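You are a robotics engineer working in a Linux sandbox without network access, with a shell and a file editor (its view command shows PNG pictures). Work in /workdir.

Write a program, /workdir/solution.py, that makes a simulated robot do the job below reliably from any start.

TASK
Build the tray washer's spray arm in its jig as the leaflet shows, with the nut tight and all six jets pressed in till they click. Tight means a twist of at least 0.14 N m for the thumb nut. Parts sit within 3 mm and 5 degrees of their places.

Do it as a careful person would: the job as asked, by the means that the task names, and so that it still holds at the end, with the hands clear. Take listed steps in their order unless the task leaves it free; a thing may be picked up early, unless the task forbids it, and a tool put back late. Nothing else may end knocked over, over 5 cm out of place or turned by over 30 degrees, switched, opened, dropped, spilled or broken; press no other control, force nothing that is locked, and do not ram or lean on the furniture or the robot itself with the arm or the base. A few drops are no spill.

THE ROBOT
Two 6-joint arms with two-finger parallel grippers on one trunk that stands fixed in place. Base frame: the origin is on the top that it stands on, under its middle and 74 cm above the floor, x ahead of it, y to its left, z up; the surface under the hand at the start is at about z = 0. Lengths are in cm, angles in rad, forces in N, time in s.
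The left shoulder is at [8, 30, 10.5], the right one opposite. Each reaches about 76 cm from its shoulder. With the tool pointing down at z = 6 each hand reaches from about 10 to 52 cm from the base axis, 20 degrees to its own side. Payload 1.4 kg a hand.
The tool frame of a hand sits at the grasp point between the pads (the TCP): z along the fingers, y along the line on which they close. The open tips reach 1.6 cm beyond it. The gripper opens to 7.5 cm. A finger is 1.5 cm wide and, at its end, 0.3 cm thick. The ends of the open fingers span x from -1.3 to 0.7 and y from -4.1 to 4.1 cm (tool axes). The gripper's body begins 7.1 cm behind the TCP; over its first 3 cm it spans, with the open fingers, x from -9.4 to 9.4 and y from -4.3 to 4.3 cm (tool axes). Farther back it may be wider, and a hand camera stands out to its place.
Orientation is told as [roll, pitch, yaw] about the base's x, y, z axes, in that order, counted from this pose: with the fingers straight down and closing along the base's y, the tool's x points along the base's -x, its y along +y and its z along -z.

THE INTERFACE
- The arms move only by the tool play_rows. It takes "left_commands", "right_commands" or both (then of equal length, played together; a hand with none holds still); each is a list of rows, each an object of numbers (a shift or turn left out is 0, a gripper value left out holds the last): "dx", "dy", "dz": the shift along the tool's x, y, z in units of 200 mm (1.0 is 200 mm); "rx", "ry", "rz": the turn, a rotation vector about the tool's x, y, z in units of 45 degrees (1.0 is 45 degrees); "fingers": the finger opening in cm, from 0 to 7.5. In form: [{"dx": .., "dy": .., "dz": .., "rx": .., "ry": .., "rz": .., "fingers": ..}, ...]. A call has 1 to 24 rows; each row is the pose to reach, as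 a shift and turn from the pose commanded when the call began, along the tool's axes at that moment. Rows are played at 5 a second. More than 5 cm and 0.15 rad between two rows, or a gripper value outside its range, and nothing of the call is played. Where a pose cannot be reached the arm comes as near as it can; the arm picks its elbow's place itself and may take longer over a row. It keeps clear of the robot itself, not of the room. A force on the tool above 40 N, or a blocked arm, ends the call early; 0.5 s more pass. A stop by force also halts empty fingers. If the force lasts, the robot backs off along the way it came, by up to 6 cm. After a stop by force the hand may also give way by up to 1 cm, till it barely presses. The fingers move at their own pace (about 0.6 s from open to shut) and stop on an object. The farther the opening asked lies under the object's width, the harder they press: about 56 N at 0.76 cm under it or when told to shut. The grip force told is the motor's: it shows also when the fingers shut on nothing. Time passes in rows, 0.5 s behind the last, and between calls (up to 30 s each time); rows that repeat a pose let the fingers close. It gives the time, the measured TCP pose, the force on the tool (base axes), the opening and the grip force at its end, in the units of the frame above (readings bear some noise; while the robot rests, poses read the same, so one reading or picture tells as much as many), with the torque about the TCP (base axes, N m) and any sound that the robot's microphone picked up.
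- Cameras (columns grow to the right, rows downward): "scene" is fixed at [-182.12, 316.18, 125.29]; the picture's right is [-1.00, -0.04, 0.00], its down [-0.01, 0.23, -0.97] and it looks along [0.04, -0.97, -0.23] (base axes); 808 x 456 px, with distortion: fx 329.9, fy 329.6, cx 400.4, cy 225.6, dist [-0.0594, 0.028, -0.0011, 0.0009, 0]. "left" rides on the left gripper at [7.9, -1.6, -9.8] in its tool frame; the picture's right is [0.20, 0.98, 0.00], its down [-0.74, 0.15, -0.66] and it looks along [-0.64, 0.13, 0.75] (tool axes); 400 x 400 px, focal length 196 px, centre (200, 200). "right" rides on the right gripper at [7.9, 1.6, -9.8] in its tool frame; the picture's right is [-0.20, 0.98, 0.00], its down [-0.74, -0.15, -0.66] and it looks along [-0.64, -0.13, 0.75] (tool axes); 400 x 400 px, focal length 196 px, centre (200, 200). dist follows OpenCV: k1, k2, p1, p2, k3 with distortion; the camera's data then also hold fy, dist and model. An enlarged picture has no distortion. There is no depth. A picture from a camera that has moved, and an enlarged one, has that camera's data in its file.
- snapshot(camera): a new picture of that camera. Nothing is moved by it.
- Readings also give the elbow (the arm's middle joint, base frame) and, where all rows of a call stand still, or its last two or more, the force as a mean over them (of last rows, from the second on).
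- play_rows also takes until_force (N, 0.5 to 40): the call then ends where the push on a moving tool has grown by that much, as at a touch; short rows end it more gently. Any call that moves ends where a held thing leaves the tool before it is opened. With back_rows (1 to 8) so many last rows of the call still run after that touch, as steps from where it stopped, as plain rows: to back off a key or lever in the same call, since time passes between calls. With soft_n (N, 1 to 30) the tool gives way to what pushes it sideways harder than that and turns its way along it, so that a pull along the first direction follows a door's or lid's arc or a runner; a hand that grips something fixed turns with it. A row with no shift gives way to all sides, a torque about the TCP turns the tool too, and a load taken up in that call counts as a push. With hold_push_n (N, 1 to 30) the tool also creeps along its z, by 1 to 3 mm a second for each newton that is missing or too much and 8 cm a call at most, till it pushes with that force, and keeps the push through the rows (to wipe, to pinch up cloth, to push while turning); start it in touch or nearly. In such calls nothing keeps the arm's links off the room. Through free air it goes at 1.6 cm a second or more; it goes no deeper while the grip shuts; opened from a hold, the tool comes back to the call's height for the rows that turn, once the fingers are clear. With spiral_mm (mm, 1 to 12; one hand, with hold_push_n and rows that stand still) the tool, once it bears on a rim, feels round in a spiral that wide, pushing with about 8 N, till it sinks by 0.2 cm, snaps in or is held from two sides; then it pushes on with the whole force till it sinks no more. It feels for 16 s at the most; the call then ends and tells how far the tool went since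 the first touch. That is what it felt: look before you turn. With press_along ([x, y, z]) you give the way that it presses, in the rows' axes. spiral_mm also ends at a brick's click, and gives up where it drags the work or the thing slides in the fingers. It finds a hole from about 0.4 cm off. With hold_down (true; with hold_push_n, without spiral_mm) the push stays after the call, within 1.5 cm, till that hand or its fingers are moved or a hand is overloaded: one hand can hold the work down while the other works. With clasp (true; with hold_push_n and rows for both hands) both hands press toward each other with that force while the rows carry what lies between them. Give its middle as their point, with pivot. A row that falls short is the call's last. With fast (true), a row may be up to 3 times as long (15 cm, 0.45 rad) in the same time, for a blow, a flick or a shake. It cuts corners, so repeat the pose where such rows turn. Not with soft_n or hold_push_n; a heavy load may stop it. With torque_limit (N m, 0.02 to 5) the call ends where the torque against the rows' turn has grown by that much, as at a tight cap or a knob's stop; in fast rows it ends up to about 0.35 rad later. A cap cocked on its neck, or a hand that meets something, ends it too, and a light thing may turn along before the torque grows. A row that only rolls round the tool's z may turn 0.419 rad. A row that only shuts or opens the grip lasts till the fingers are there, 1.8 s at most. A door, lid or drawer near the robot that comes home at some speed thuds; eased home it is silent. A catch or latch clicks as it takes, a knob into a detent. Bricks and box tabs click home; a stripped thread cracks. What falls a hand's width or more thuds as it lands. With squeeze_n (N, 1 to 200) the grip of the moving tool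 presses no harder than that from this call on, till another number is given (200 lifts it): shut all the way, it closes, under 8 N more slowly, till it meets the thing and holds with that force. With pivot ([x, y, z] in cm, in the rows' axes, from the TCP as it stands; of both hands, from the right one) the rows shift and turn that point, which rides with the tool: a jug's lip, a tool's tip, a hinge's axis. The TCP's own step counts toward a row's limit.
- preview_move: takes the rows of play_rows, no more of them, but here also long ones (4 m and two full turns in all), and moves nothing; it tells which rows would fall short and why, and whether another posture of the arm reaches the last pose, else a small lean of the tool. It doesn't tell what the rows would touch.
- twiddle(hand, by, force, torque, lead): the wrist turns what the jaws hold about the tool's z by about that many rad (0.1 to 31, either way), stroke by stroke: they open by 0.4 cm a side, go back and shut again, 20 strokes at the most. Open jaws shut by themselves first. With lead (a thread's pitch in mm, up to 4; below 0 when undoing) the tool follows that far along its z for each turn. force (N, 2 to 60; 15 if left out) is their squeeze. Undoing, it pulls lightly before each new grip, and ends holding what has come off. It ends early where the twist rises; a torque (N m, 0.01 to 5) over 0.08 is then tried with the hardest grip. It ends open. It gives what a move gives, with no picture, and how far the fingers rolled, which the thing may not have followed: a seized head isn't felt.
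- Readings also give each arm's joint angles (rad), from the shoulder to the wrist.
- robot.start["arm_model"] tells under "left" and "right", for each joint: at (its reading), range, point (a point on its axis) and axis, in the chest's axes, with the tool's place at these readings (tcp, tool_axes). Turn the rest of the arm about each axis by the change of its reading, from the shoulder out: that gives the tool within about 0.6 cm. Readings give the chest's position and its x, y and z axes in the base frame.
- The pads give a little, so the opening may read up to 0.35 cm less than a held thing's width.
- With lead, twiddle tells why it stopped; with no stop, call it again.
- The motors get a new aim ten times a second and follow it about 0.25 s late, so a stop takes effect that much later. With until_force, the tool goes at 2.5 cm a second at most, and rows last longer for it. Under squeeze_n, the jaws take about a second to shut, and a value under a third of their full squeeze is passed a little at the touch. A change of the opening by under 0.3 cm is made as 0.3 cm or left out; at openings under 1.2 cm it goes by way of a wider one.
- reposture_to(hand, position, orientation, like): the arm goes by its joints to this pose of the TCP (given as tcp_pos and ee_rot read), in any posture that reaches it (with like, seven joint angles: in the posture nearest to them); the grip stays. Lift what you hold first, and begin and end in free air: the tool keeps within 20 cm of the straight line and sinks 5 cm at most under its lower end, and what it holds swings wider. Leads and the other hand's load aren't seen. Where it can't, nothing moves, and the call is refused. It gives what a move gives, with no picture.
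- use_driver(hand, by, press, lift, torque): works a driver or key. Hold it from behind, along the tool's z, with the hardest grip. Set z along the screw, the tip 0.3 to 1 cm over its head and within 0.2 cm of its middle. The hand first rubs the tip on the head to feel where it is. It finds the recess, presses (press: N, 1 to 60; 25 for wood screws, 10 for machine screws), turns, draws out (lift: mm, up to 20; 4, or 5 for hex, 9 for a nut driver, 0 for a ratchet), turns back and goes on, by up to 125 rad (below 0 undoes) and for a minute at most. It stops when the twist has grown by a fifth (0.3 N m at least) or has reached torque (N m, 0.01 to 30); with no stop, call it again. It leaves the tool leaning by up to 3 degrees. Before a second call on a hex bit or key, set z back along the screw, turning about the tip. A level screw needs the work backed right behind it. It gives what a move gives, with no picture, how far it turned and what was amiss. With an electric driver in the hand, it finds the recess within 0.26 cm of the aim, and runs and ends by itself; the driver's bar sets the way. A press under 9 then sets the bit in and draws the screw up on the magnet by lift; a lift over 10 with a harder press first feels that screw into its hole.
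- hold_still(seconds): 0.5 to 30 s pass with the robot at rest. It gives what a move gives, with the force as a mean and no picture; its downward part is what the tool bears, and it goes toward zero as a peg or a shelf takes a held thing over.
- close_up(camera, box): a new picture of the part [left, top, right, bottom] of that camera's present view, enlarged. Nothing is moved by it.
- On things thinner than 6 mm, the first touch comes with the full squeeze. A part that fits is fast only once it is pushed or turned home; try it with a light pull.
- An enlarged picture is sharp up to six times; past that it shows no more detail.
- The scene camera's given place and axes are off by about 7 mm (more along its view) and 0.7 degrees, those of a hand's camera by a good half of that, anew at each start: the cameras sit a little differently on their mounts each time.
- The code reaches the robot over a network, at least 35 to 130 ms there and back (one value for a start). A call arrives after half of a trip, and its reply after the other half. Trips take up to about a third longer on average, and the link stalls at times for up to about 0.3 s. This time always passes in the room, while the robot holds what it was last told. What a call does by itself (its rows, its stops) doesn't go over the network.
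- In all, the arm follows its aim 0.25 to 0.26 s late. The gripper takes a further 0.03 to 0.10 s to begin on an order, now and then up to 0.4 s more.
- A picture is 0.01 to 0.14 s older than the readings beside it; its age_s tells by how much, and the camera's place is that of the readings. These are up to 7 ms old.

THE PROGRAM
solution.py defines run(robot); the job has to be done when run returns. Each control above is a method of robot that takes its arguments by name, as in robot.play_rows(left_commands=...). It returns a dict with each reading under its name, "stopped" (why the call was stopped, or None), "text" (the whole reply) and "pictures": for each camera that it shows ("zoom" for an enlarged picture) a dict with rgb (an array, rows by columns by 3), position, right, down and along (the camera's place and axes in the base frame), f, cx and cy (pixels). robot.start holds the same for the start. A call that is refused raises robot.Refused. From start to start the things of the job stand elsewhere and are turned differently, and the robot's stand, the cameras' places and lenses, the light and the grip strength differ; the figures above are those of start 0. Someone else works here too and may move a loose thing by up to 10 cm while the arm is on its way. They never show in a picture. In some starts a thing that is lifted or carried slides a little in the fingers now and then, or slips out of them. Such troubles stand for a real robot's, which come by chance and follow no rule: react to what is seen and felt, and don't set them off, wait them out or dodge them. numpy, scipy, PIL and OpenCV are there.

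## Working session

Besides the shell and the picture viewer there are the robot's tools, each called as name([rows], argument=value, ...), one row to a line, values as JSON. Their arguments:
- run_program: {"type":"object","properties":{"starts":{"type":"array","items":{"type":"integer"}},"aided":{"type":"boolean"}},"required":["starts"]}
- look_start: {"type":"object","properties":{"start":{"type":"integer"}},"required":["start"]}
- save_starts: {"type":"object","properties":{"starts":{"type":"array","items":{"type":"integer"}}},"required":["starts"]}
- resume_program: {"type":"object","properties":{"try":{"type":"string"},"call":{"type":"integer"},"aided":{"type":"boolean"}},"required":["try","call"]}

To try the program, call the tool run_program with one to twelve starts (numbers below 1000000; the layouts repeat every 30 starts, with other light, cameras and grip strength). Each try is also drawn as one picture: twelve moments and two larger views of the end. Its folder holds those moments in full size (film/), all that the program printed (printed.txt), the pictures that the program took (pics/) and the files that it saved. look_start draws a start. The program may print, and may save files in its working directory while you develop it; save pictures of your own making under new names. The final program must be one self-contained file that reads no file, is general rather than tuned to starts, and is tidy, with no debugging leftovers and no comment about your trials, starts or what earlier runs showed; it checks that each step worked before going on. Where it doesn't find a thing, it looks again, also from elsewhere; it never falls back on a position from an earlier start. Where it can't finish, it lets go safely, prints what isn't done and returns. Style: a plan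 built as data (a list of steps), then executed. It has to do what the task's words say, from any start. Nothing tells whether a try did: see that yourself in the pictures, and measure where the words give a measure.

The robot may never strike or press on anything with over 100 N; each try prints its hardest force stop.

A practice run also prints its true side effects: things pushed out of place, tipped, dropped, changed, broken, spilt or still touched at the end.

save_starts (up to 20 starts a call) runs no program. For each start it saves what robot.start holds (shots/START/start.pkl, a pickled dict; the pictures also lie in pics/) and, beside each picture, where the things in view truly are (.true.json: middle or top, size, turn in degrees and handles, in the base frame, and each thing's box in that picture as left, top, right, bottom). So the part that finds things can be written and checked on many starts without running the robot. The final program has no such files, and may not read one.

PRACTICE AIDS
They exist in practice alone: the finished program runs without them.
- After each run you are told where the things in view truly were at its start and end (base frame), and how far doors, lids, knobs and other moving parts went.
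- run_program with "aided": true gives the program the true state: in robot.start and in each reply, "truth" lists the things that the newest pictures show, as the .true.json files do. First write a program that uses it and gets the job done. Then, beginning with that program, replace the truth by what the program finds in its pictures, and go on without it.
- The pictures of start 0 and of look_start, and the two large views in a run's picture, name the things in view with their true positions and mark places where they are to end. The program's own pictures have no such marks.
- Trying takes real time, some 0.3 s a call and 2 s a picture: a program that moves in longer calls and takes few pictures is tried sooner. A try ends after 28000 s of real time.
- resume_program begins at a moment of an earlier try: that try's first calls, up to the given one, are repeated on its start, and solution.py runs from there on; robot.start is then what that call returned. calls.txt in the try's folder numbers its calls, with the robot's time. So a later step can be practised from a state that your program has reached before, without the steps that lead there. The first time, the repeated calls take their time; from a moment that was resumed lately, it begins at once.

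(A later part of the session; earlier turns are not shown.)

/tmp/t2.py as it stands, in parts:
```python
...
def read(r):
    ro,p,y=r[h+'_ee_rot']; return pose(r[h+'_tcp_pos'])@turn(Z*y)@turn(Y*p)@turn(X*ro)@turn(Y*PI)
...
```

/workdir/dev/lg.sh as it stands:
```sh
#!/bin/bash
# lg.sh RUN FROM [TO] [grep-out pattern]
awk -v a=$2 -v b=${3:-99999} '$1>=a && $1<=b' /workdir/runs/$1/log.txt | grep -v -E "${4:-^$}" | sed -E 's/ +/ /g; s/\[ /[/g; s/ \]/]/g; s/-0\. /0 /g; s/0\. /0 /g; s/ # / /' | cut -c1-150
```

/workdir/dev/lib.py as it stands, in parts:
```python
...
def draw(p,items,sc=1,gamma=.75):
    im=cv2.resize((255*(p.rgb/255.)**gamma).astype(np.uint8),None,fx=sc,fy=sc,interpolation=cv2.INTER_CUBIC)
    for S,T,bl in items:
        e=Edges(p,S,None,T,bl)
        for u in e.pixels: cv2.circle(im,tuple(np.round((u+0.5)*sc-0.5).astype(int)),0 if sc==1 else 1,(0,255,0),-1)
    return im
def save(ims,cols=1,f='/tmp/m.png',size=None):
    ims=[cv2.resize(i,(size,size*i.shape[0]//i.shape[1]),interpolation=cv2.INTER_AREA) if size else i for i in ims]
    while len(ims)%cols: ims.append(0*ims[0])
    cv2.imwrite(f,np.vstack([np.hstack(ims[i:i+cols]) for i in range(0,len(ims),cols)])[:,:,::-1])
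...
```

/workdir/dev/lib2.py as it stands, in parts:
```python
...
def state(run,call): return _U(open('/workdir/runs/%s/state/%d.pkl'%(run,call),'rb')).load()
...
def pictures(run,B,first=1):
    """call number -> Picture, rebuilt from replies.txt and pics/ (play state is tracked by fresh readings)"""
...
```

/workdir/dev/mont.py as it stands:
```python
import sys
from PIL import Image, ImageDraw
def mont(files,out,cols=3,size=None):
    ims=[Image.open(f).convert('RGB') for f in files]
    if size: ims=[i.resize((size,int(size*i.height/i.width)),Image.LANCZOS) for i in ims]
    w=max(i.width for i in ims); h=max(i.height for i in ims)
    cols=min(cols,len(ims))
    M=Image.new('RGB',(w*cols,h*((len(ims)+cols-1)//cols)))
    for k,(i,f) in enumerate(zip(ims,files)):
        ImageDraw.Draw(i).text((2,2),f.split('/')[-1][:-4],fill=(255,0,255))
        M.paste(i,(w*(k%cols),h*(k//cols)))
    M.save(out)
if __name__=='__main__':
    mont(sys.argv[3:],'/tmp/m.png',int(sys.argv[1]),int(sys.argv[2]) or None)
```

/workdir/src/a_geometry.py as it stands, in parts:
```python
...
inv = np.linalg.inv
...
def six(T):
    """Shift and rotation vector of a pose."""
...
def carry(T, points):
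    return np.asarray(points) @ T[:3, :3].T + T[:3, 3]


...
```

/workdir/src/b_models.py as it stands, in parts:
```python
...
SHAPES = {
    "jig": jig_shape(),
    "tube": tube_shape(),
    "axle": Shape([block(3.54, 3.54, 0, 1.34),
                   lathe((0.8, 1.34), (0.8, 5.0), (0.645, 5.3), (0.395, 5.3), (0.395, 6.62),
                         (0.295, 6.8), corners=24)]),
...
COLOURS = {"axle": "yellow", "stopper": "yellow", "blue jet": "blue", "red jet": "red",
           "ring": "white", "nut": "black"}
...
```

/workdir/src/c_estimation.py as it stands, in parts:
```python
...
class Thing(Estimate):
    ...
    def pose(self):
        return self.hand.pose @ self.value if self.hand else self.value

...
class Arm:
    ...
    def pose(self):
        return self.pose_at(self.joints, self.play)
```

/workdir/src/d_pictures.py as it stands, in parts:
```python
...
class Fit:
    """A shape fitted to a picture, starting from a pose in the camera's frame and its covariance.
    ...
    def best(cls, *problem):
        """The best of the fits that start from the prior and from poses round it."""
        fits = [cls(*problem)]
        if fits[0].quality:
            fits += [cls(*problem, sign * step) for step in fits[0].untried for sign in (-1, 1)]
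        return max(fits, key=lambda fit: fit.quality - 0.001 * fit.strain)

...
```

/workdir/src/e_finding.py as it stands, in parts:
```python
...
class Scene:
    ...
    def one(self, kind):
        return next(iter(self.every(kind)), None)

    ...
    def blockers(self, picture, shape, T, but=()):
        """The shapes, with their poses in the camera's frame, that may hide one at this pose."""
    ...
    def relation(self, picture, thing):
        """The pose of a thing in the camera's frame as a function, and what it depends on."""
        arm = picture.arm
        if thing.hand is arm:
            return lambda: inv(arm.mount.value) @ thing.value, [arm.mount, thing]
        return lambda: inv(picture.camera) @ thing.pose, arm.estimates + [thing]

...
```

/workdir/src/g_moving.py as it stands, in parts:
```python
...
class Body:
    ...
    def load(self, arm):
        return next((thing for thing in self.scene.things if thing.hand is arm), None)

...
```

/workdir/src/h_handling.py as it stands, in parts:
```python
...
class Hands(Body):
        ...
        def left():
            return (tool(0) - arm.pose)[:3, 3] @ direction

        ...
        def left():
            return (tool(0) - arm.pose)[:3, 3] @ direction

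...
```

View /tmp/m.png

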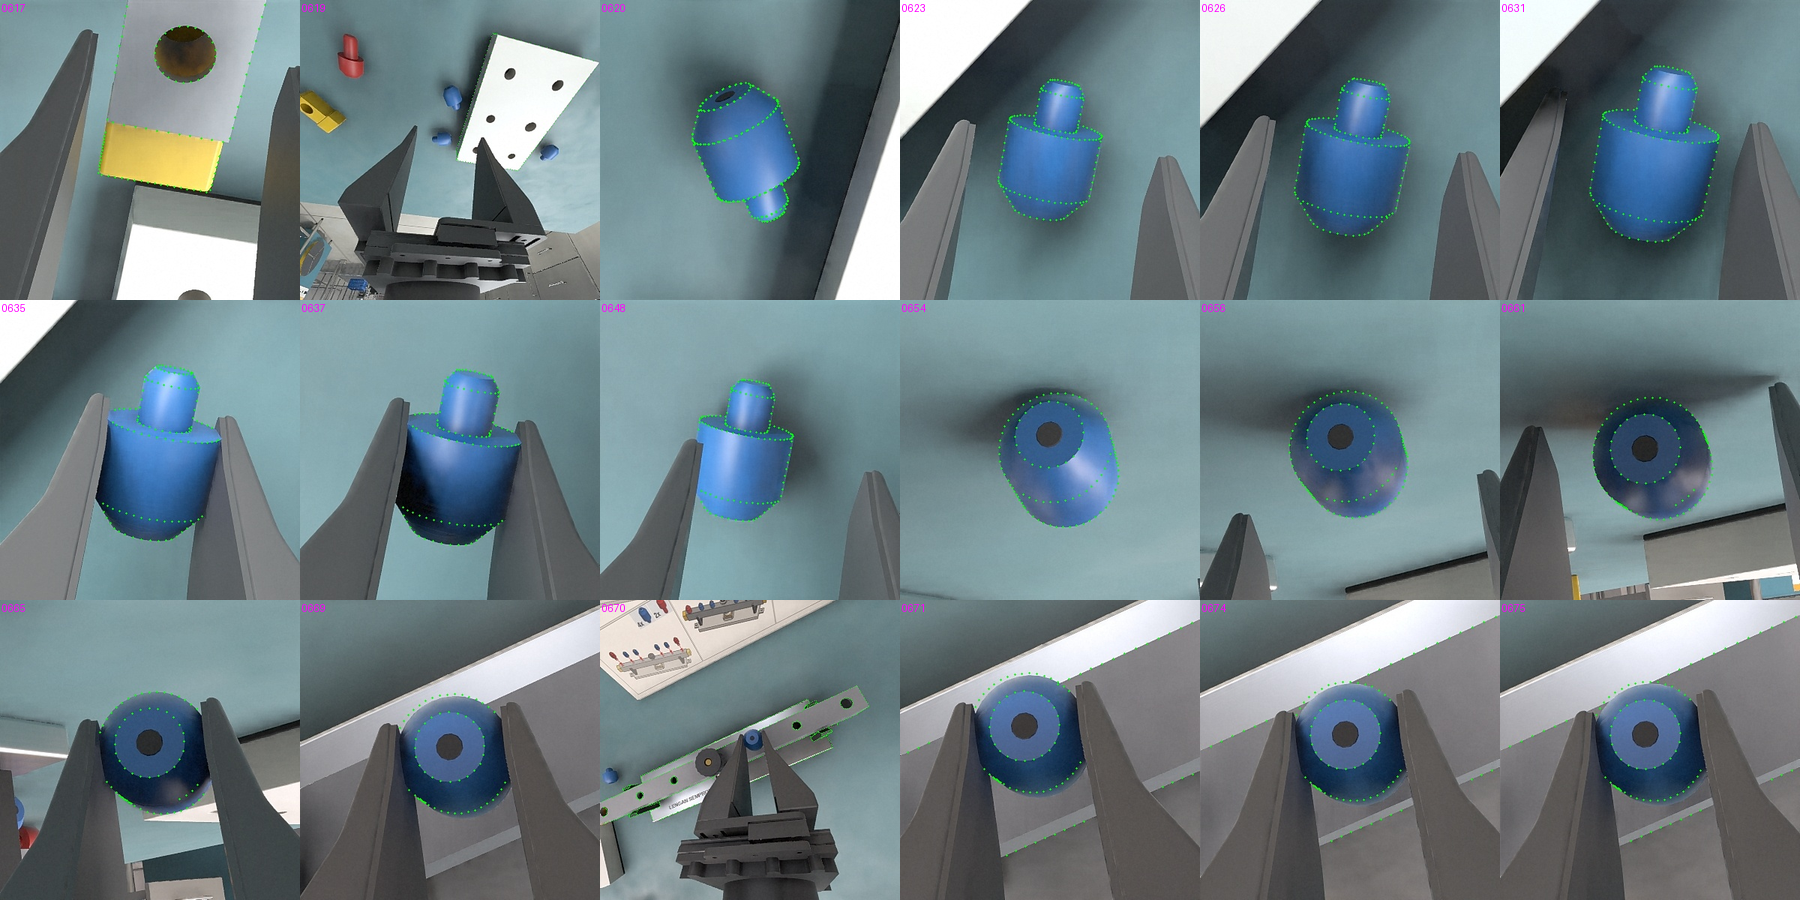

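```bash
cd /workdir; python dev/mont.py 4 450 runs/031_start5/fits/{0112,0116,0122,0125,0149,0157,0169,0268}.jpg
```

```text
(no output)
```

View /tmp/m.png

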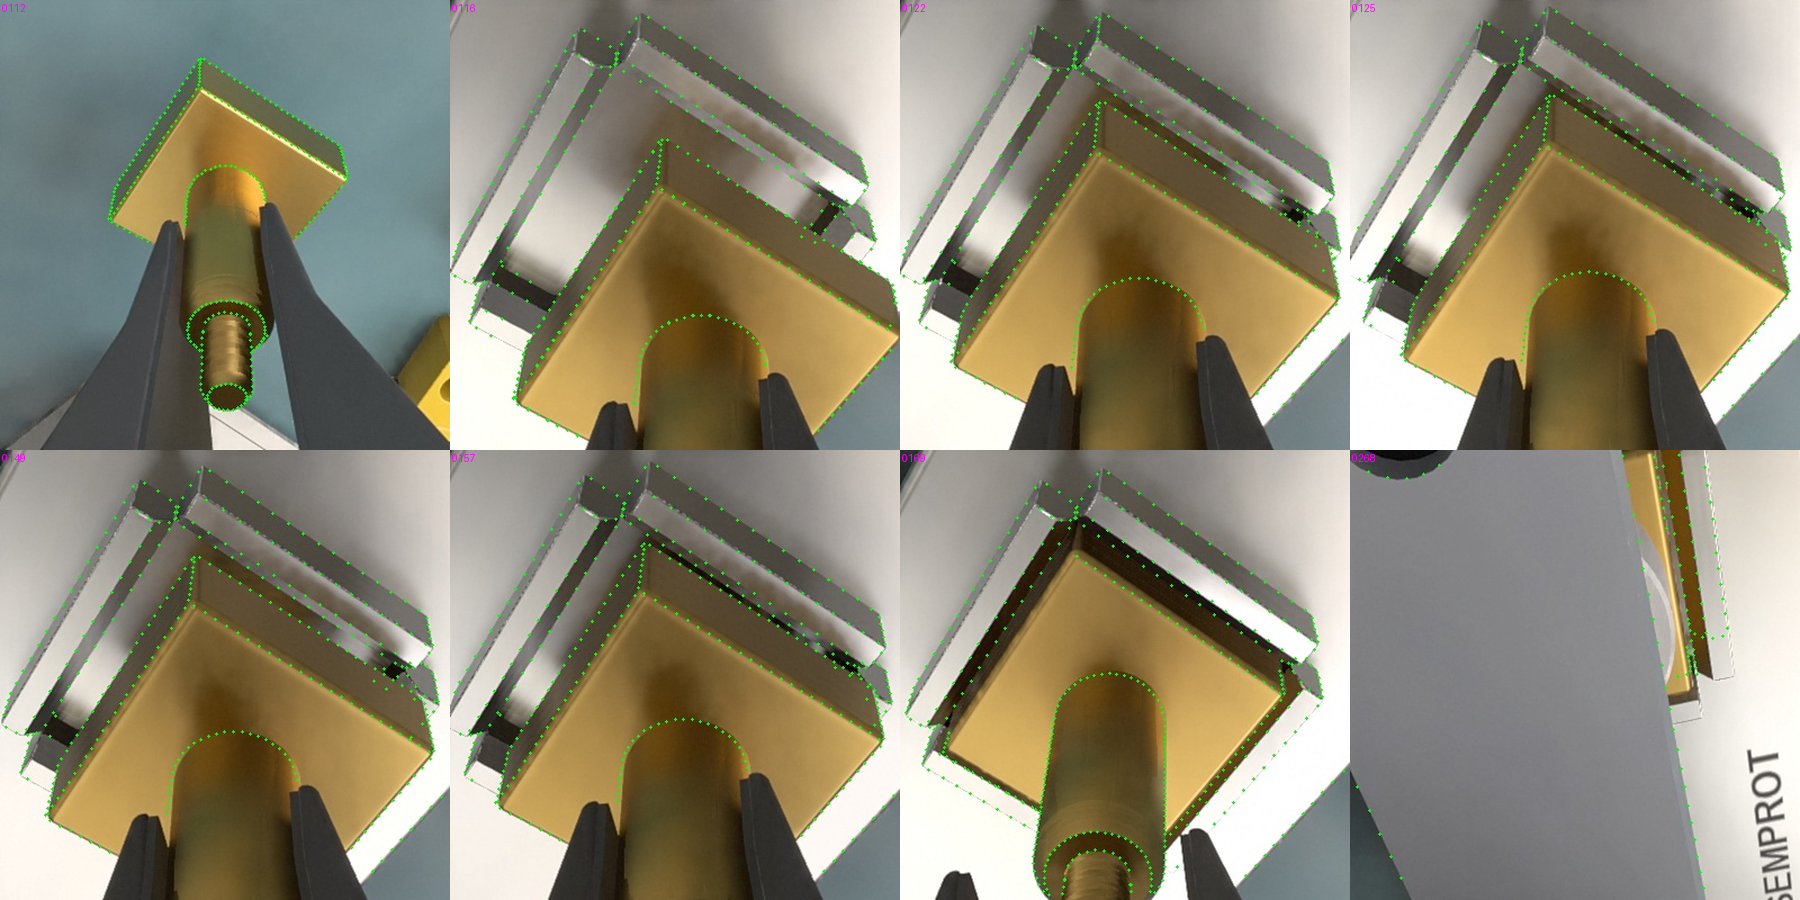

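```bash
cd /workdir; ls shots | tr '\n' ' '; python - <<'E'
import json,glob,collections
d=collections.defaultdict(lambda: collections.defaultdict(set))
for f in glob.glob('shots/*/pics/*.true.json')+glob.glob('shots/*/*.true.json'):
    s=f.split('/')[1]
    j=json.load(open(f))
    items=j if isinstance(j,list) else j.get('things',j)
    for t in items:
        d[t['name']][tuple(t['size'])].add(s)
for k,v in d.items():
    print(k,{a:sorted(b) for a,b in v.items()} if len(v)<8 else list(v)[:12])
for s in sorted(glob.glob('shots/*')):
    for f in glob.glob(s+'/pics/*left.json'):
        j=json.load(open(f)); print(s,{k:j[k] for k in j if k in('f','cx','cy','fy','dist','model')})
E
```

```text
0 1 10 11 12 13 14 2 3 4 5 6 7 8 9 spray tube {(36.0, 2.6, 2.6): ['0', '1', '10', '11', '12', '13', '14', '2', '3', '4', '5', '6', '7', '8', '9']}
end stopper {(4.8, 2.6, 1.9): ['0', '1', '10', '11', '14', '2', '3', '4', '5', '6', '7', '8', '9']}
blue jet {(1.9, 1.9, 2.7): ['0', '1', '10', '11', '12', '13', '14', '2', '3', '4', '5', '6', '7', '8', '9']}
red jet {(2.2, 2.2, 3.6): ['0', '10', '11', '12', '13', '3', '4', '5', '6', '7', '8', '9']}
jet holder {(15.2, 10.0, 2.4): ['0', '1', '10', '11', '12', '13', '14', '2', '3', '4', '5', '6', '7', '8', '9']}
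leaflet {(42.0, 19.3, 26.5): ['0', '1', '10', '11', '12', '13', '14', '2', '3', '4', '5', '6', '7', '8', '9']}
brass axle {(3.6, 3.6, 6.8): ['1', '10', '11', '12', '13', '4', '5', '8', '9']}
thumb nut {(3.0, 3.0, 1.6): ['0', '10', '11', '13', '14', '6', '7', '8', '9']}
bearing ring {(3.4, 3.2, 1.2): ['10', '11', '12', '13', '14', '2', '4', '6', '7', '9']}
shots/0 {'f': 196.3, 'cx': 200.0, 'cy': 200.0}
shots/1 {'f': 196.3, 'cx': 200.0, 'cy': 200.0}
shots/10 {'f': 196.3, 'cx': 200.0, 'cy': 200.0}
shots/11 {'f': 196.3, 'cx': 200.0, 'cy': 200.0}
shots/12 {'f': 196.3, 'cx': 200.0, 'cy': 200.0}
shots/13 {'f': 196.3, 'cx': 200.0, 'cy': 200.0}
shots/14 {'f': 196.3, 'cx': 200.0, 'cy': 200.0}
shots/2 {'f': 196.3, 'cx': 200.0, 'cy': 200.0}
shots/3 {'f': 196.3, 'cx': 200.0, 'cy': 200.0}
shots/4 {'f': 196.3, 'cx': 200.0, 'cy': 200.0}
shots/5 {'f': 196.3, 'cx': 200.0, 'cy': 200.0}
shots/6 {'f': 196.3, 'cx': 200.0, 'cy': 200.0}
shots/7 {'f': 196.3, 'cx': 200.0, 'cy': 200.0}
shots/8 {'f': 196.3, 'cx': 200.0, 'cy': 200.0}
shots/9 {'f': 196.3, 'cx': 200.0, 'cy': 200.0}
```

```bash
cd /workdir; cat dev/lib.py dev/lib2.py; ls runs/031_start5/pics | head -50 | tr '\n' ' '; ls runs/031_start5/state | tr '\n' ' '
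```

```text
import pickle,time,glob,sys,os,json
for f in sorted(glob.glob('/workdir/src/[a-y]_*.py')): exec(compile(open(f).read(),f,'exec'))
say=print if os.environ.get("V") else lambda *a:0
np.set_printoptions(precision=2,suppress=True,linewidth=200)
def draw(p,items,sc=1,gamma=.75):
    im=cv2.resize((255*(p.rgb/255.)**gamma).astype(np.uint8),None,fx=sc,fy=sc,interpolation=cv2.INTER_CUBIC)
    for S,T,bl in items:
        e=Edges(p,S,None,T,bl)
        for u in e.pixels: cv2.circle(im,tuple(np.round((u+0.5)*sc-0.5).astype(int)),0 if sc==1 else 1,(0,255,0),-1)
    return im
def save(ims,cols=1,f='/tmp/m.png',size=None):
    ims=[cv2.resize(i,(size,size*i.shape[0]//i.shape[1]),interpolation=cv2.INTER_AREA) if size else i for i in ims]
    while len(ims)%cols: ims.append(0*ims[0])
    cv2.imwrite(f,np.vstack([np.hstack(ims[i:i+cols]) for i in range(0,len(ims),cols)])[:,:,::-1])
def load(run):
    log=pickle.load(open(run+'/log.pkl','rb')); st=log[0][2]; B=Scene(st); A={a.name:a for a in B.arms}
    P=[Picture(A[h],st['pictures'][h]) for h in A]; Zs=[]; truth={}
    for n,kw,r in log:
        if 'left_tcp_pos' in r:
            for a in A.values(): a.note(r)
        for t in r.get('truth',[]): truth[(t['name'],tuple(t['centre']))]=t
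        if n in('snapshot','close_up'): (P if n=='snapshot' else Zs).append(Picture(A[kw['camera']],list(r['pictures'].values())[0]))
    return B,A,P,Zs,list(truth.values())

NAMES={'spray tube':'tube','end stopper':'stopper','thumb nut':'nut','jet holder':'holder','bearing ring':'ring'}
def compare(S,truth):
    out=[]; used=set()
    for t in truth:
        k=NAMES.get(t['name'],t['name']); k='axle' if 'axle' in k else k; c=S.every(k)
        if not c: out.append('MISSING %s %s'%(k,t['centre'])); continue
        b=min(c,key=lambda x:norm(x.middle-t['centre'])); d=b.middle-t['centre']
        if norm(d)>4: out.append('MISSING %s %s'%(k,t['centre'])); continue
        used.add(b); ax=b.pose[:3,2] if 'jet' in k else -b.pose[:3,0] if k=='stopper' else b.pose[:3,1] if k=='leaflet' else b.pose[:3,0]
        per={'tube':180,'holder':180,'leaflet':180,'axle':90}.get(k,360); e=(np.degrees(np.arctan2(ax[1],ax[0]))-t['yaw']+per/2)%per-per/2
        out.append('%s %.1f,%.1f,%.1f%s'%(k[:4],*d,'' if k in('ring','nut') else '/%.0f'%e))
    out+=['EXTRA %s %s'%(x.kind,x.middle) for x in S.things if x not in used and x.kind not in('jig','pole','foot')]
    return '; '.join(out)
exec(open('/workdir/dev/lib.py').read())
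_s=say
exec(compile(open('/workdir/dev/hooks.py').read(),'hooks','exec'))
say=_s; Scene.fit=_fit; _D['robot']=None
_U.find_class=lambda s,m,n: globals()[n] if m.startswith('<') or m=='__main__' else pickle.Unpickler.find_class(s,m,n)
def state(run,call): return _U(open('/workdir/runs/%s/state/%d.pkl'%(run,call),'rb')).load()
import re
def pictures(run,B,first=1):
    """call number -> Picture, rebuilt from replies.txt and pics/ (play state is tracked by fresh readings)"""
    d='/workdir/runs/%s/'%run; A={a.name:a for a in B.arms}; out={}
    files=sorted(f for f in glob.glob(d+'pics/*.png') if not os.path.basename(f).startswith('000'))
    play={h:0. for h in A}; j0={}; gap={}
    for l in open(d+'replies.txt'):
        n,c=l.split()[:2]
        if 'left_tcp_pos' in l:
            for h in A:
                q=eval(re.search(h+r'_joint angles: (\[.*?\])',l).group(1))[0]; play[h]=np.clip(play[h]-q+j0.get(h,q),-Arm.PLAY,Arm.PLAY); j0[h]=q
                gap[h]=float(re.search(h+r'_finger_gap: (\S+)',l).group(1))
        if c in('snapshot','close_up'):
            h=re.search(r"'camera': '(\w+)'",l).group(1); f=files.pop(0); J=json.load(open(f[:-3]+'json'))
            J['rgb']=cv2.imread(f)[:,:,::-1]; p=Picture(A[h],J); p.play=play[h]; p.gap=gap[h]; out[int(n)]=p
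    return out
000_left.json 000_left.png 000_right.json 000_right.png 000_scene.json 000_scene.png 004_zoom.json 004_zoom.png 008_zoom.json 008_zoom.png 009_left.json 009_left.png 011_left.json 011_left.png 014_left.json 014_left.png 016_left.json 016_left.png 018_left.json 018_left.png 021_left.json 021_left.png 023_left.json 023_left.png 025_left.json 025_left.png 028_left.json 028_left.png 030_left.json 030_left.png 032_left.json 032_left.png 037_zoom.json 037_zoom.png 041_zoom.json 041_zoom.png 042_right.json 042_right.png 044_right.json 044_right.png 046_right.json 046_right.png 049_right.json 049_right.png 051_right.json 051_right.png 053_right.json 053_right.png 056_right.json 056_right.png 0.pkl 1001.pkl 1032.pkl 125.pkl 157.pkl 169.pkl 207.pkl 229.pkl 270.pkl 304.pkl 371.pkl 388.pkl 426.pkl 443.pkl 545.pkl 56.pkl 615.pkl 645.pkl 720.pkl 744.pkl 802.pkl 818.pkl 855.pkl 877.pkl 88.pkl 911.pkl 936.pkl 
```

```bash
cd /workdir; dev/lg.sh 031_start5 88 112; cat runs/031_start5/pics/$(ls runs/031_start5/pics | grep json | grep zoom | sed -n 12p)
```

```text
88 fit red jet q 0.85 ev 1073/1329 strain 2.0 [-0.36 -0.13 0.12 0.16 -1.17 0.2]
88 MARK STEP 2 set the axle into the jig's pocket clock 108 real 110 cpu 18
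88 route 2.40 0 2 [1.13 5.]
89 route 1.20 0 2 [5. 3.42]
93 ['axle 0.60 0', 'axle 0.53 75', 'stopper 0.17 300', 'stopper 0.11 14']
93 fit axle q 0.60 ev 751/1353 strain 18.3 [0.13 -0.33 -0.55 -1.73 -0.26 1.27]
93 fit axle q 0.60 ev 765/1268 strain 2.3 [0.12 -0.32 -0.9 -1.89 -0.28 1.37]
93 plan axle [37.44 -27.97 3.39] take [inf 0.] home [0.06 0.] direct 0.00
93 route 1.90 0 2 [2.48 1.97]
96 fit axle q 0.73 ev 1206/1659 strain 4.0 [-0.27 0 0.01 0.69 0.27 0.24]
101 fit axle q 0.72 ev 1244/1689 strain 1.4 [-0.08 0.05 0 0.32 0.12 0.28]
106 fit axle q 0.74 ev 1206/1584 strain 0.4 [-0.01 -0.02 0.06 0.11 -0.1 0.01]
108 at grasp [-0.07 -0.05 -0.16 0 -0.01 -0.]
109 grip axle 1.50 1.60 [0.08 0.05 0.16 0 0.01 0.]
112 fit axle q 0.75 ev 1034/1355 strain 1.9 [0.1 0.1 0.03 0.54 -0.22 -0.2]
112 route 1.90 0 2 [3.54 1.33]
{"position": [12.81, 23.15, 13.17], "right": [-0.326, 0.9394, 0.106], "down": [0.8421, 0.2376, 0.4843], "along": [0.4296, 0.2472, -0.8685], "f": 1090.4, "cx": 233.3, "cy": 255.6, "age_s": 0.053}
```

```bash
cd /workdir; cat > /tmp/a1.py <<'E'
exec(open('/workdir/dev/lib2.py').read())
B=state('031_start5',125); P=pictures('031_start5',B); S=B.scene
ims=[]
for n in (93,96,112,125):
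    im=cv2.imread('/workdir/runs/031_start5/fits/%04d.jpg'%n)[:,:,::-1]
    ims.append(cv2.resize(im,None,fx=2.2,fy=2.2,interpolation=cv2.INTER_CUBIC))
save(ims,2)
E
python /tmp/a1.py
```

```text
(no output)
```

View /tmp/m.png

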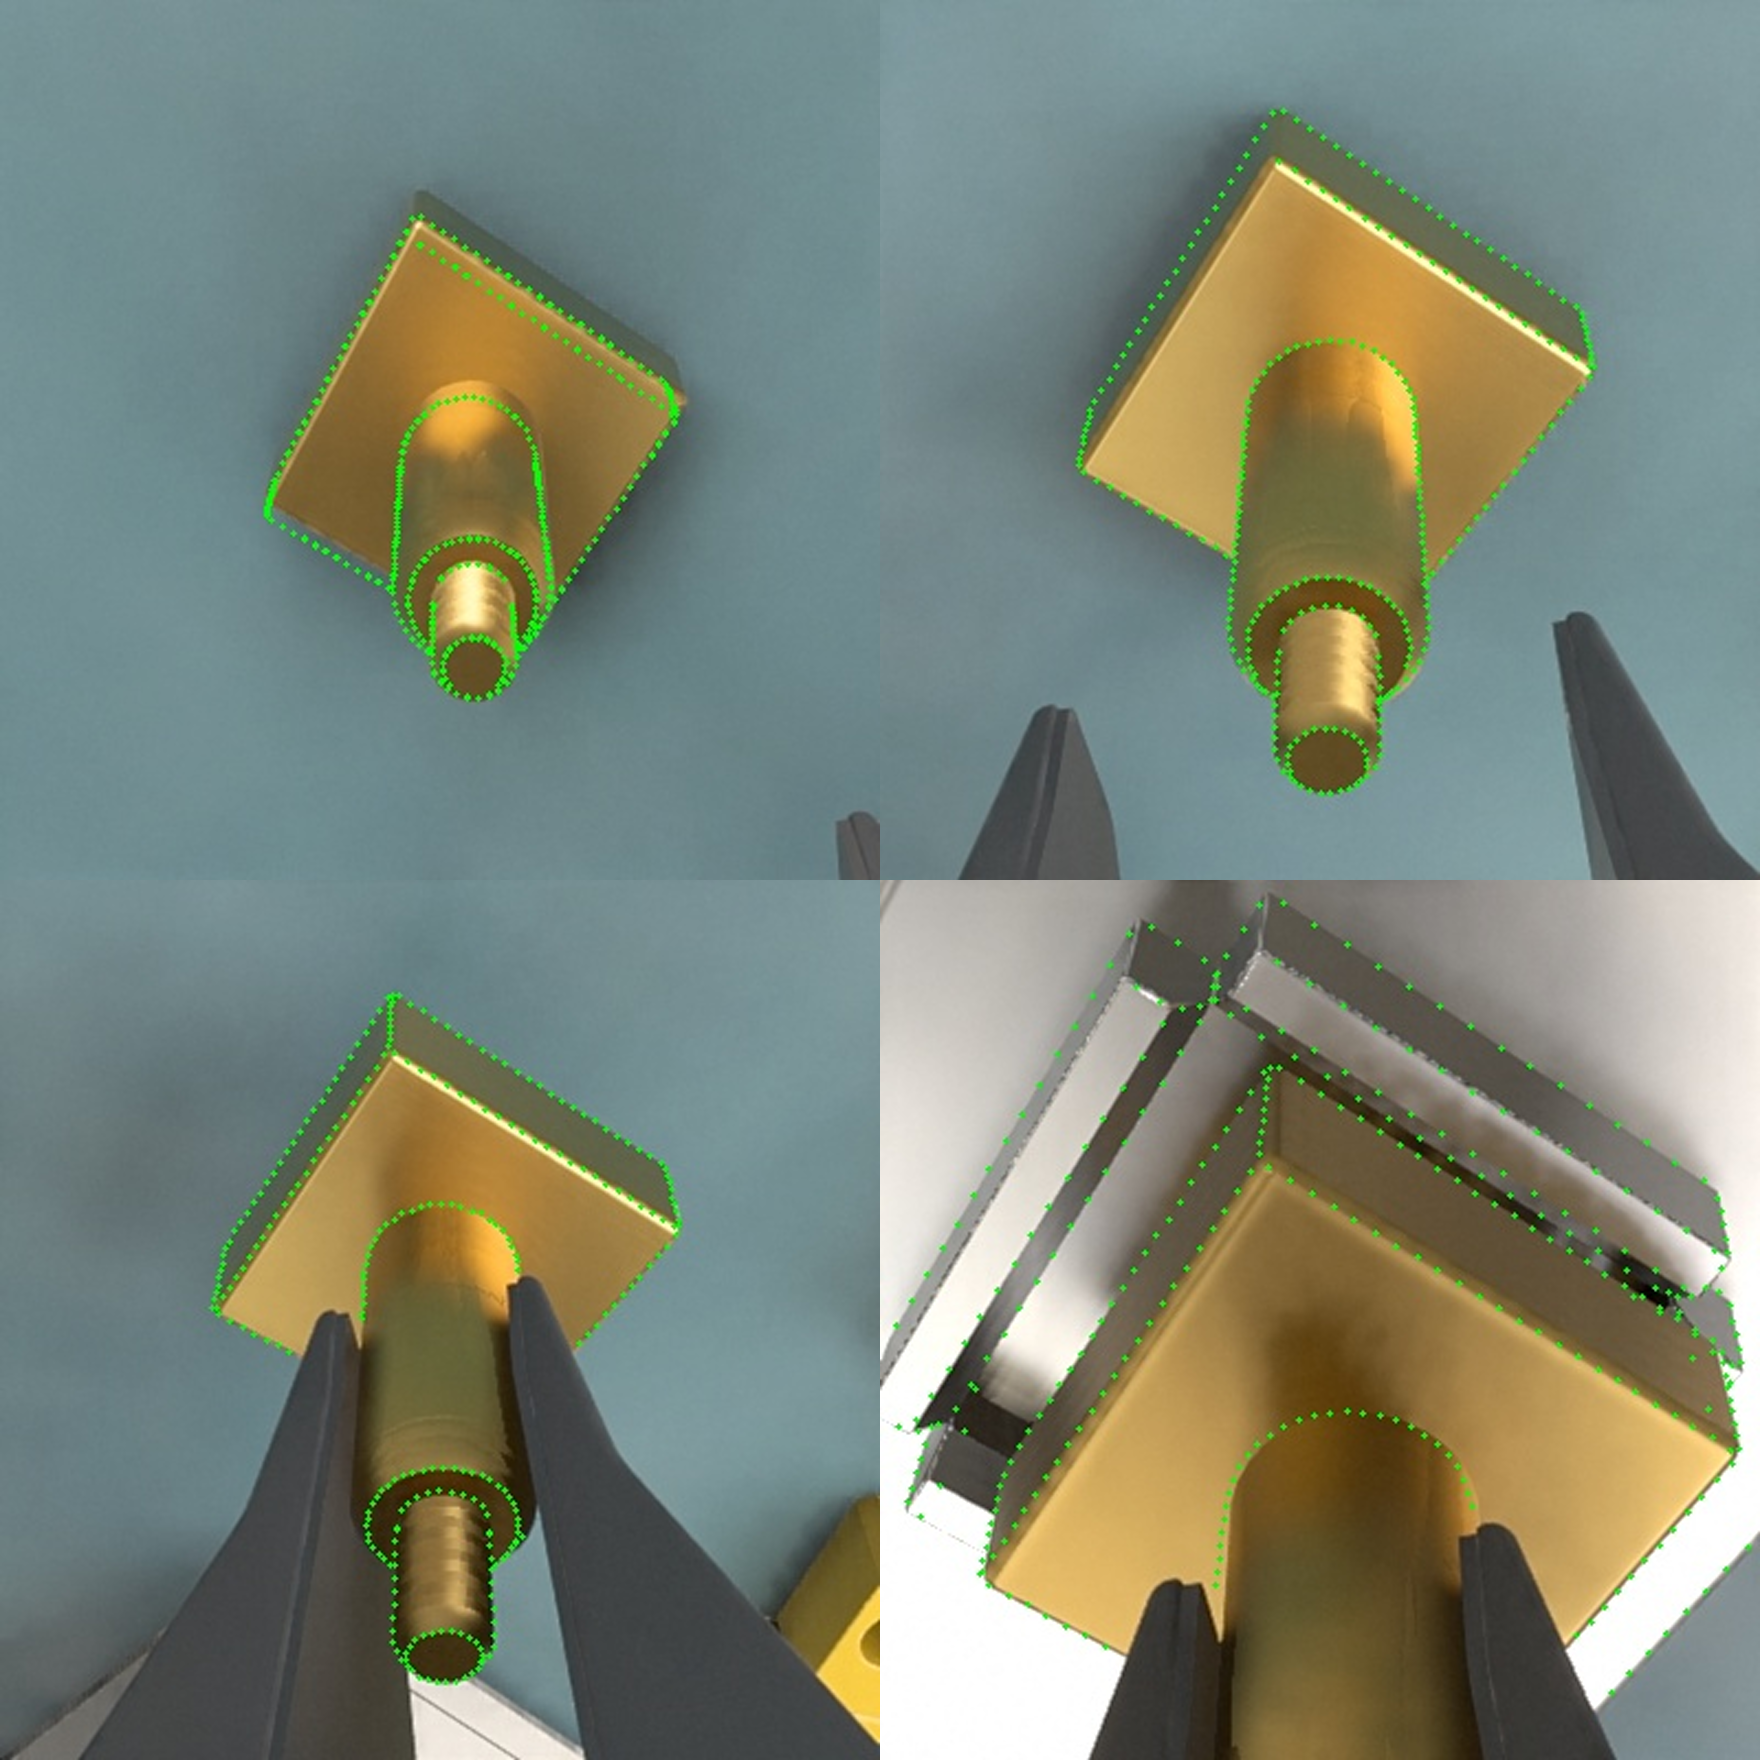

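```bash
cd /workdir; cat > /tmp/a2.py <<'E'
exec(open('/workdir/dev/lib2.py').read())
for run,call in (('031_start5',125),('031_start5',157)):
    B=state(run,call); P=pictures(run,B); S=B.scene
    jig,ax=S.one('jig'),S.one('axle'); arm=ax.hand
    print('jig',six(jig.pose),'axle mid',ax.middle,'axis',ax.pose[:3,2],'cam',(arm.pose@arm.mount.value)[:3,3])
    print('mount-told',six(inv(arm.told_mount)@arm.mount.value),'in hand',six(ax.value@ax.grasp.held), 'offs',np.degrees(arm.offset.value), arm.drift.value)
    p=P[call]; ims=[]; out={}
    for t in (jig,ax):
        T=S.relation(p,t)[0]()
        root=np.diag([.3,.3,.3,.03,.03,.03])
        f=Fit.best(p,t.shape,COLOURS.get(t.kind),T,root@root.T,S.blockers(p,t.shape,T,[t]))
        out[t.kind]=f.pose; print(t.kind,f.quality,six(inv(T)@f.pose),np.sqrt(np.diag(inv(f.information))))
    rel=inv(out['jig'])@out['axle']; print('free rel',carry(rel,[0,0,0]),carry(rel,[0,0,3.4]))
    rel=inv(jig.pose)@ax.pose; print('belief rel',carry(rel,[0,0,0]),carry(rel,[0,0,3.4]))
    if call==125: save([draw(p,[(SHAPES[k],out[k],S.blockers(p,SHAPES[k],out[k],[S.one(k)])) for k in out],3)])
E
python /tmp/a2.py
```

```text
jig [32.51 -5.91 -0.   -0.01 -0.01  1.57] axle mid [32.4  -5.91  5.94] axis [-0.01 -0.    1.  ] cam [ 36.73 -13.36  16.9 ]
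mount-told [ 0.06  0.08 -0.45  0.01  0.    0.01] in hand [-0.06 -0.13  0.1  -0.03  0.01 -0.  ] offs [ 0.12 -0.06 -0.31 -0.08  1.8  -0.35] [ 0. -0.  0.  0. -0.  0.]Traceback (most recent call last):
  File "/tmp/a2.py", line 12, in <module>
    out[t.kind]=f.pose; print(t.kind,f.quality,six(inv(T)@f.pose),np.sqrt(np.diag(inv(f.information))))
                                                                                      ^^^^^^^^^^^^^
AttributeError: 'Fit' object has no attribute 'information'
```

View /tmp/m.png

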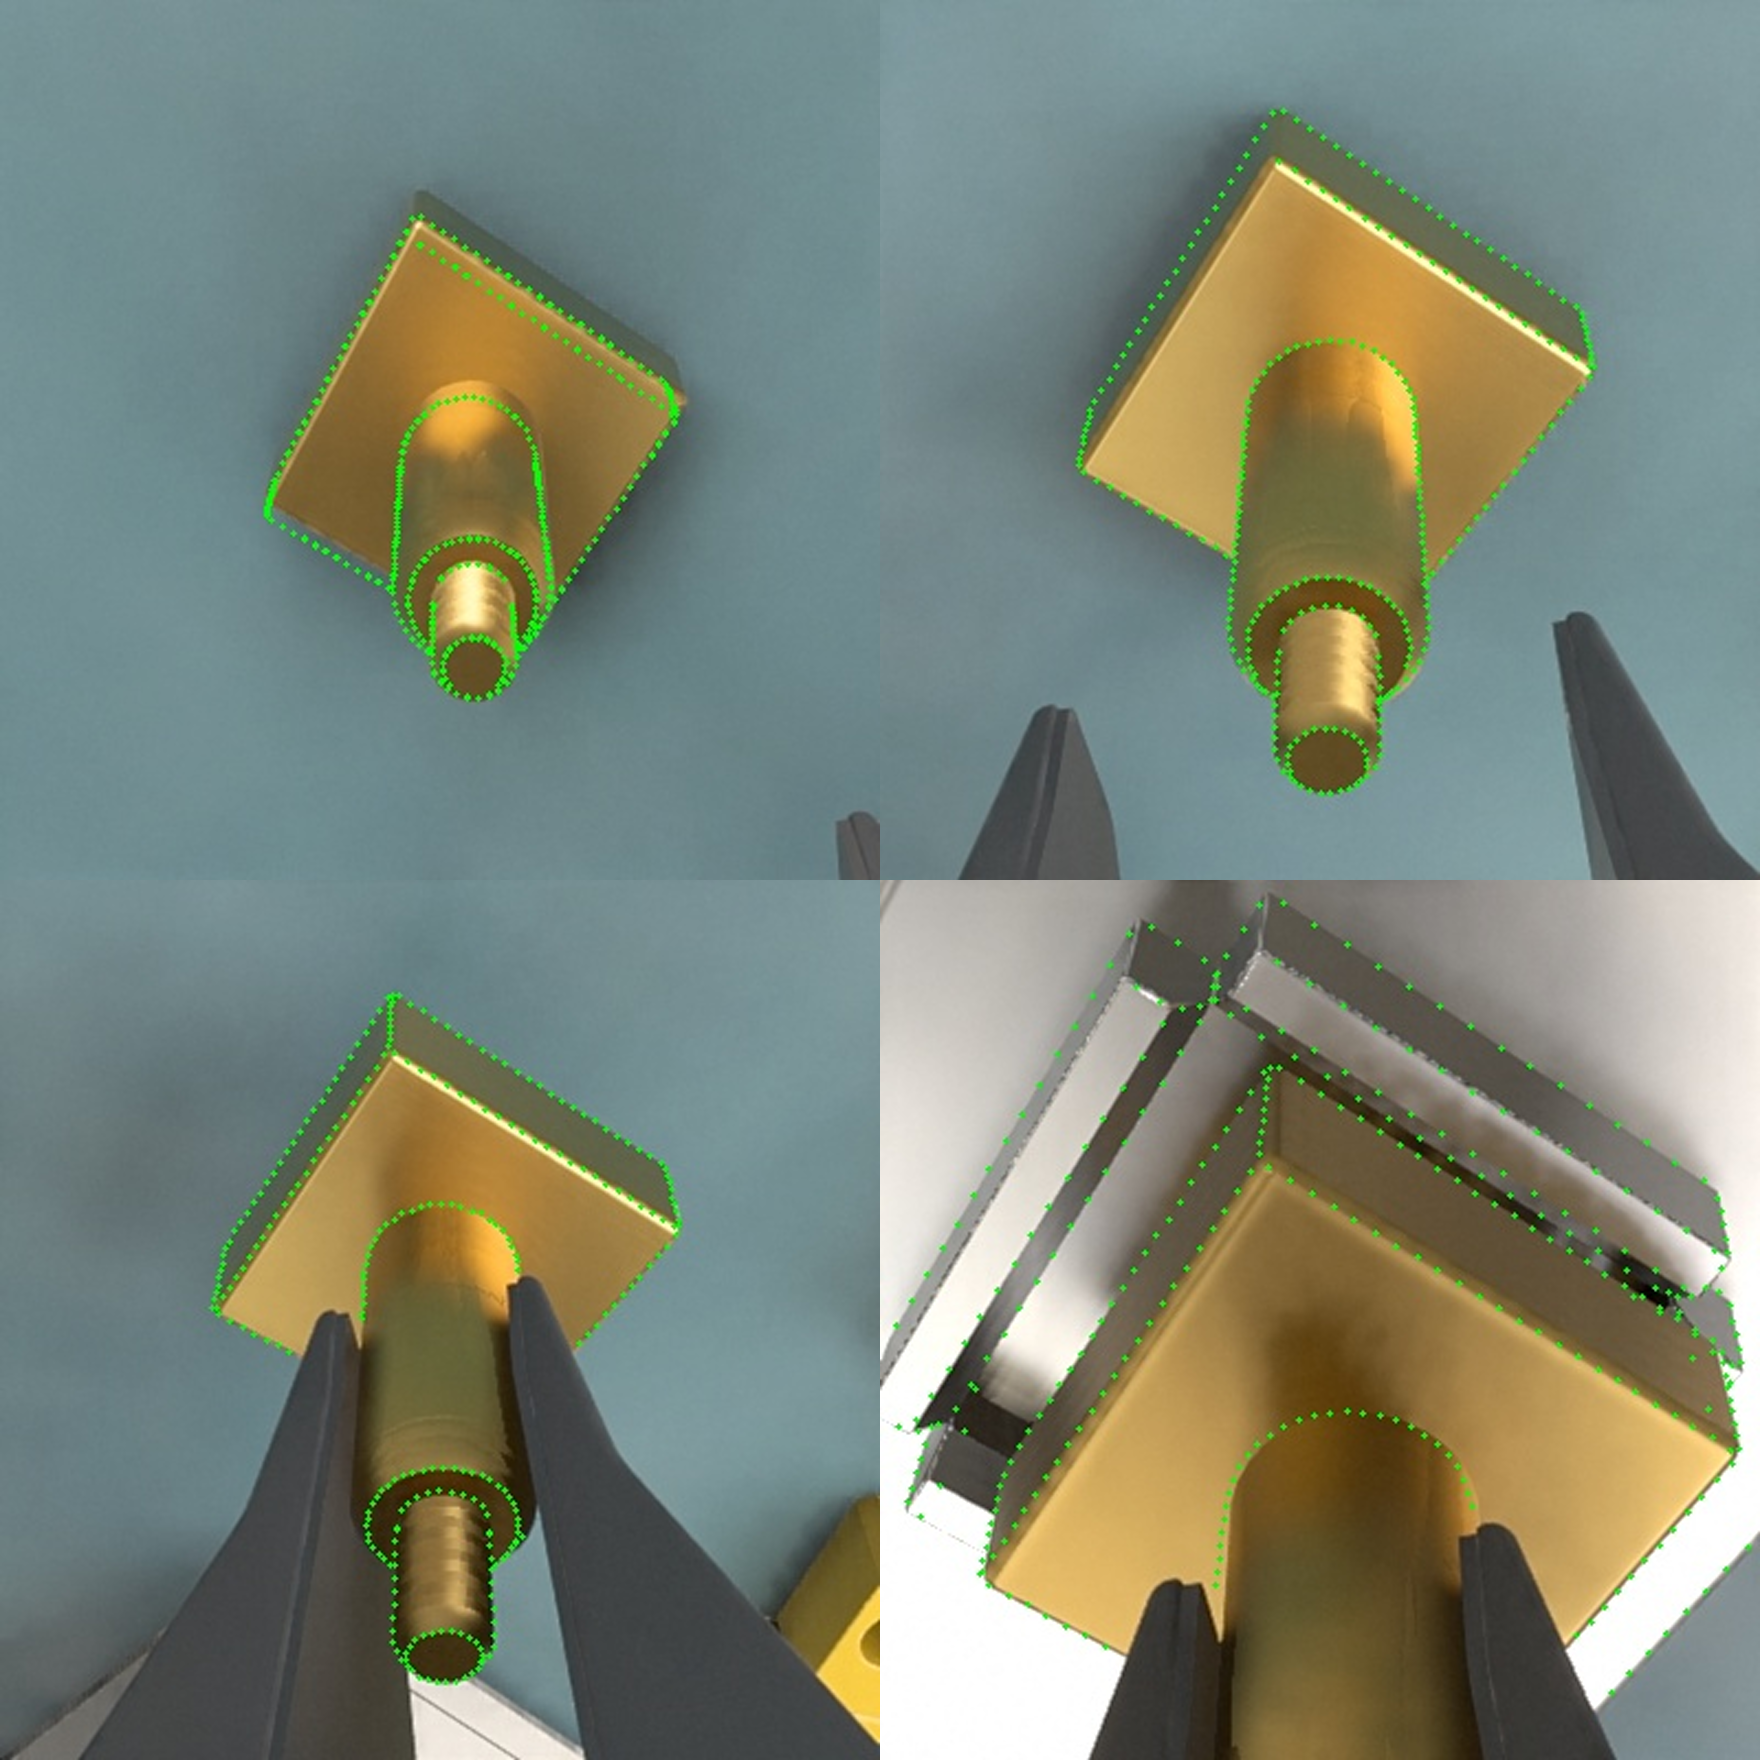

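```bash
cd /workdir; sed -i "s|files=sorted(f for f in glob.glob(d+'pics/\*.png') if not os.path.basename(f).startswith('000'))|files=sorted((f for f in glob.glob(d+'pics/*.png') if not os.path.basename(f).startswith('000')),key=lambda f:int(os.path.basename(f).split('_')[0]))|" dev/lib2.py; python /tmp/a2.py
```

```text
jig [32.51 -5.91 -0.   -0.01 -0.01  1.57] axle mid [32.4  -5.91  5.94] axis [-0.01 -0.    1.  ] cam [ 36.73 -13.36  16.9 ]
mount-told [ 0.06  0.08 -0.45  0.01  0.    0.01] in hand [-0.06 -0.13  0.1  -0.03  0.01 -0.  ] offs [ 0.12 -0.06 -0.31 -0.08  1.8  -0.35] [ 0. -0.  0.  0. -0.  0.]
jig 0.9433270303316843 [-0.01 -0.01 -0.02 -0.    0.01 -0.  ] [0.01 0.   0.01 0.   0.   0.  ]
axle 0.6368950529402831 [-0.01 -0.    0.01  0.    0.    0.  ] [0.01 0.   0.01 0.   0.   0.  ]
free rel [-0.26  0.3   2.53] [-0.27  0.29  5.93]
belief rel [0.   0.06 2.55] [-0.    0.07  5.95]
jig [32.51 -5.92  0.   -0.01 -0.01  1.57] axle mid [32.46 -5.93  5.9 ] axis [-0.01 -0.    1.  ] cam [ 36.64 -13.28  16.98]
mount-told [ 0.06  0.08 -0.45  0.01  0.    0.01] in hand [-0.06 -0.14  0.08 -0.04 -0.   -0.  ] offs [ 0.16 -0.06 -0.12 -0.24  1.84 -0.32] [ 0. -0.  0.  0. -0. -0.]
jig 0.9392393240304919 [-0.01 -0.01 -0.01 -0.    0.01 -0.  ] [0.01 0.   0.01 0.   0.   0.  ]
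axle 0.6801225300722473 [-0.01 -0.    0.01 -0.    0.    0.  ] [0.01 0.   0.01 0.   0.   0.  ]
free rel [-0.25  0.2   2.47] [-0.26  0.2   5.87]
belief rel [-0.   -0.01  2.5 ] [-0.01 -0.01  5.9 ]
```

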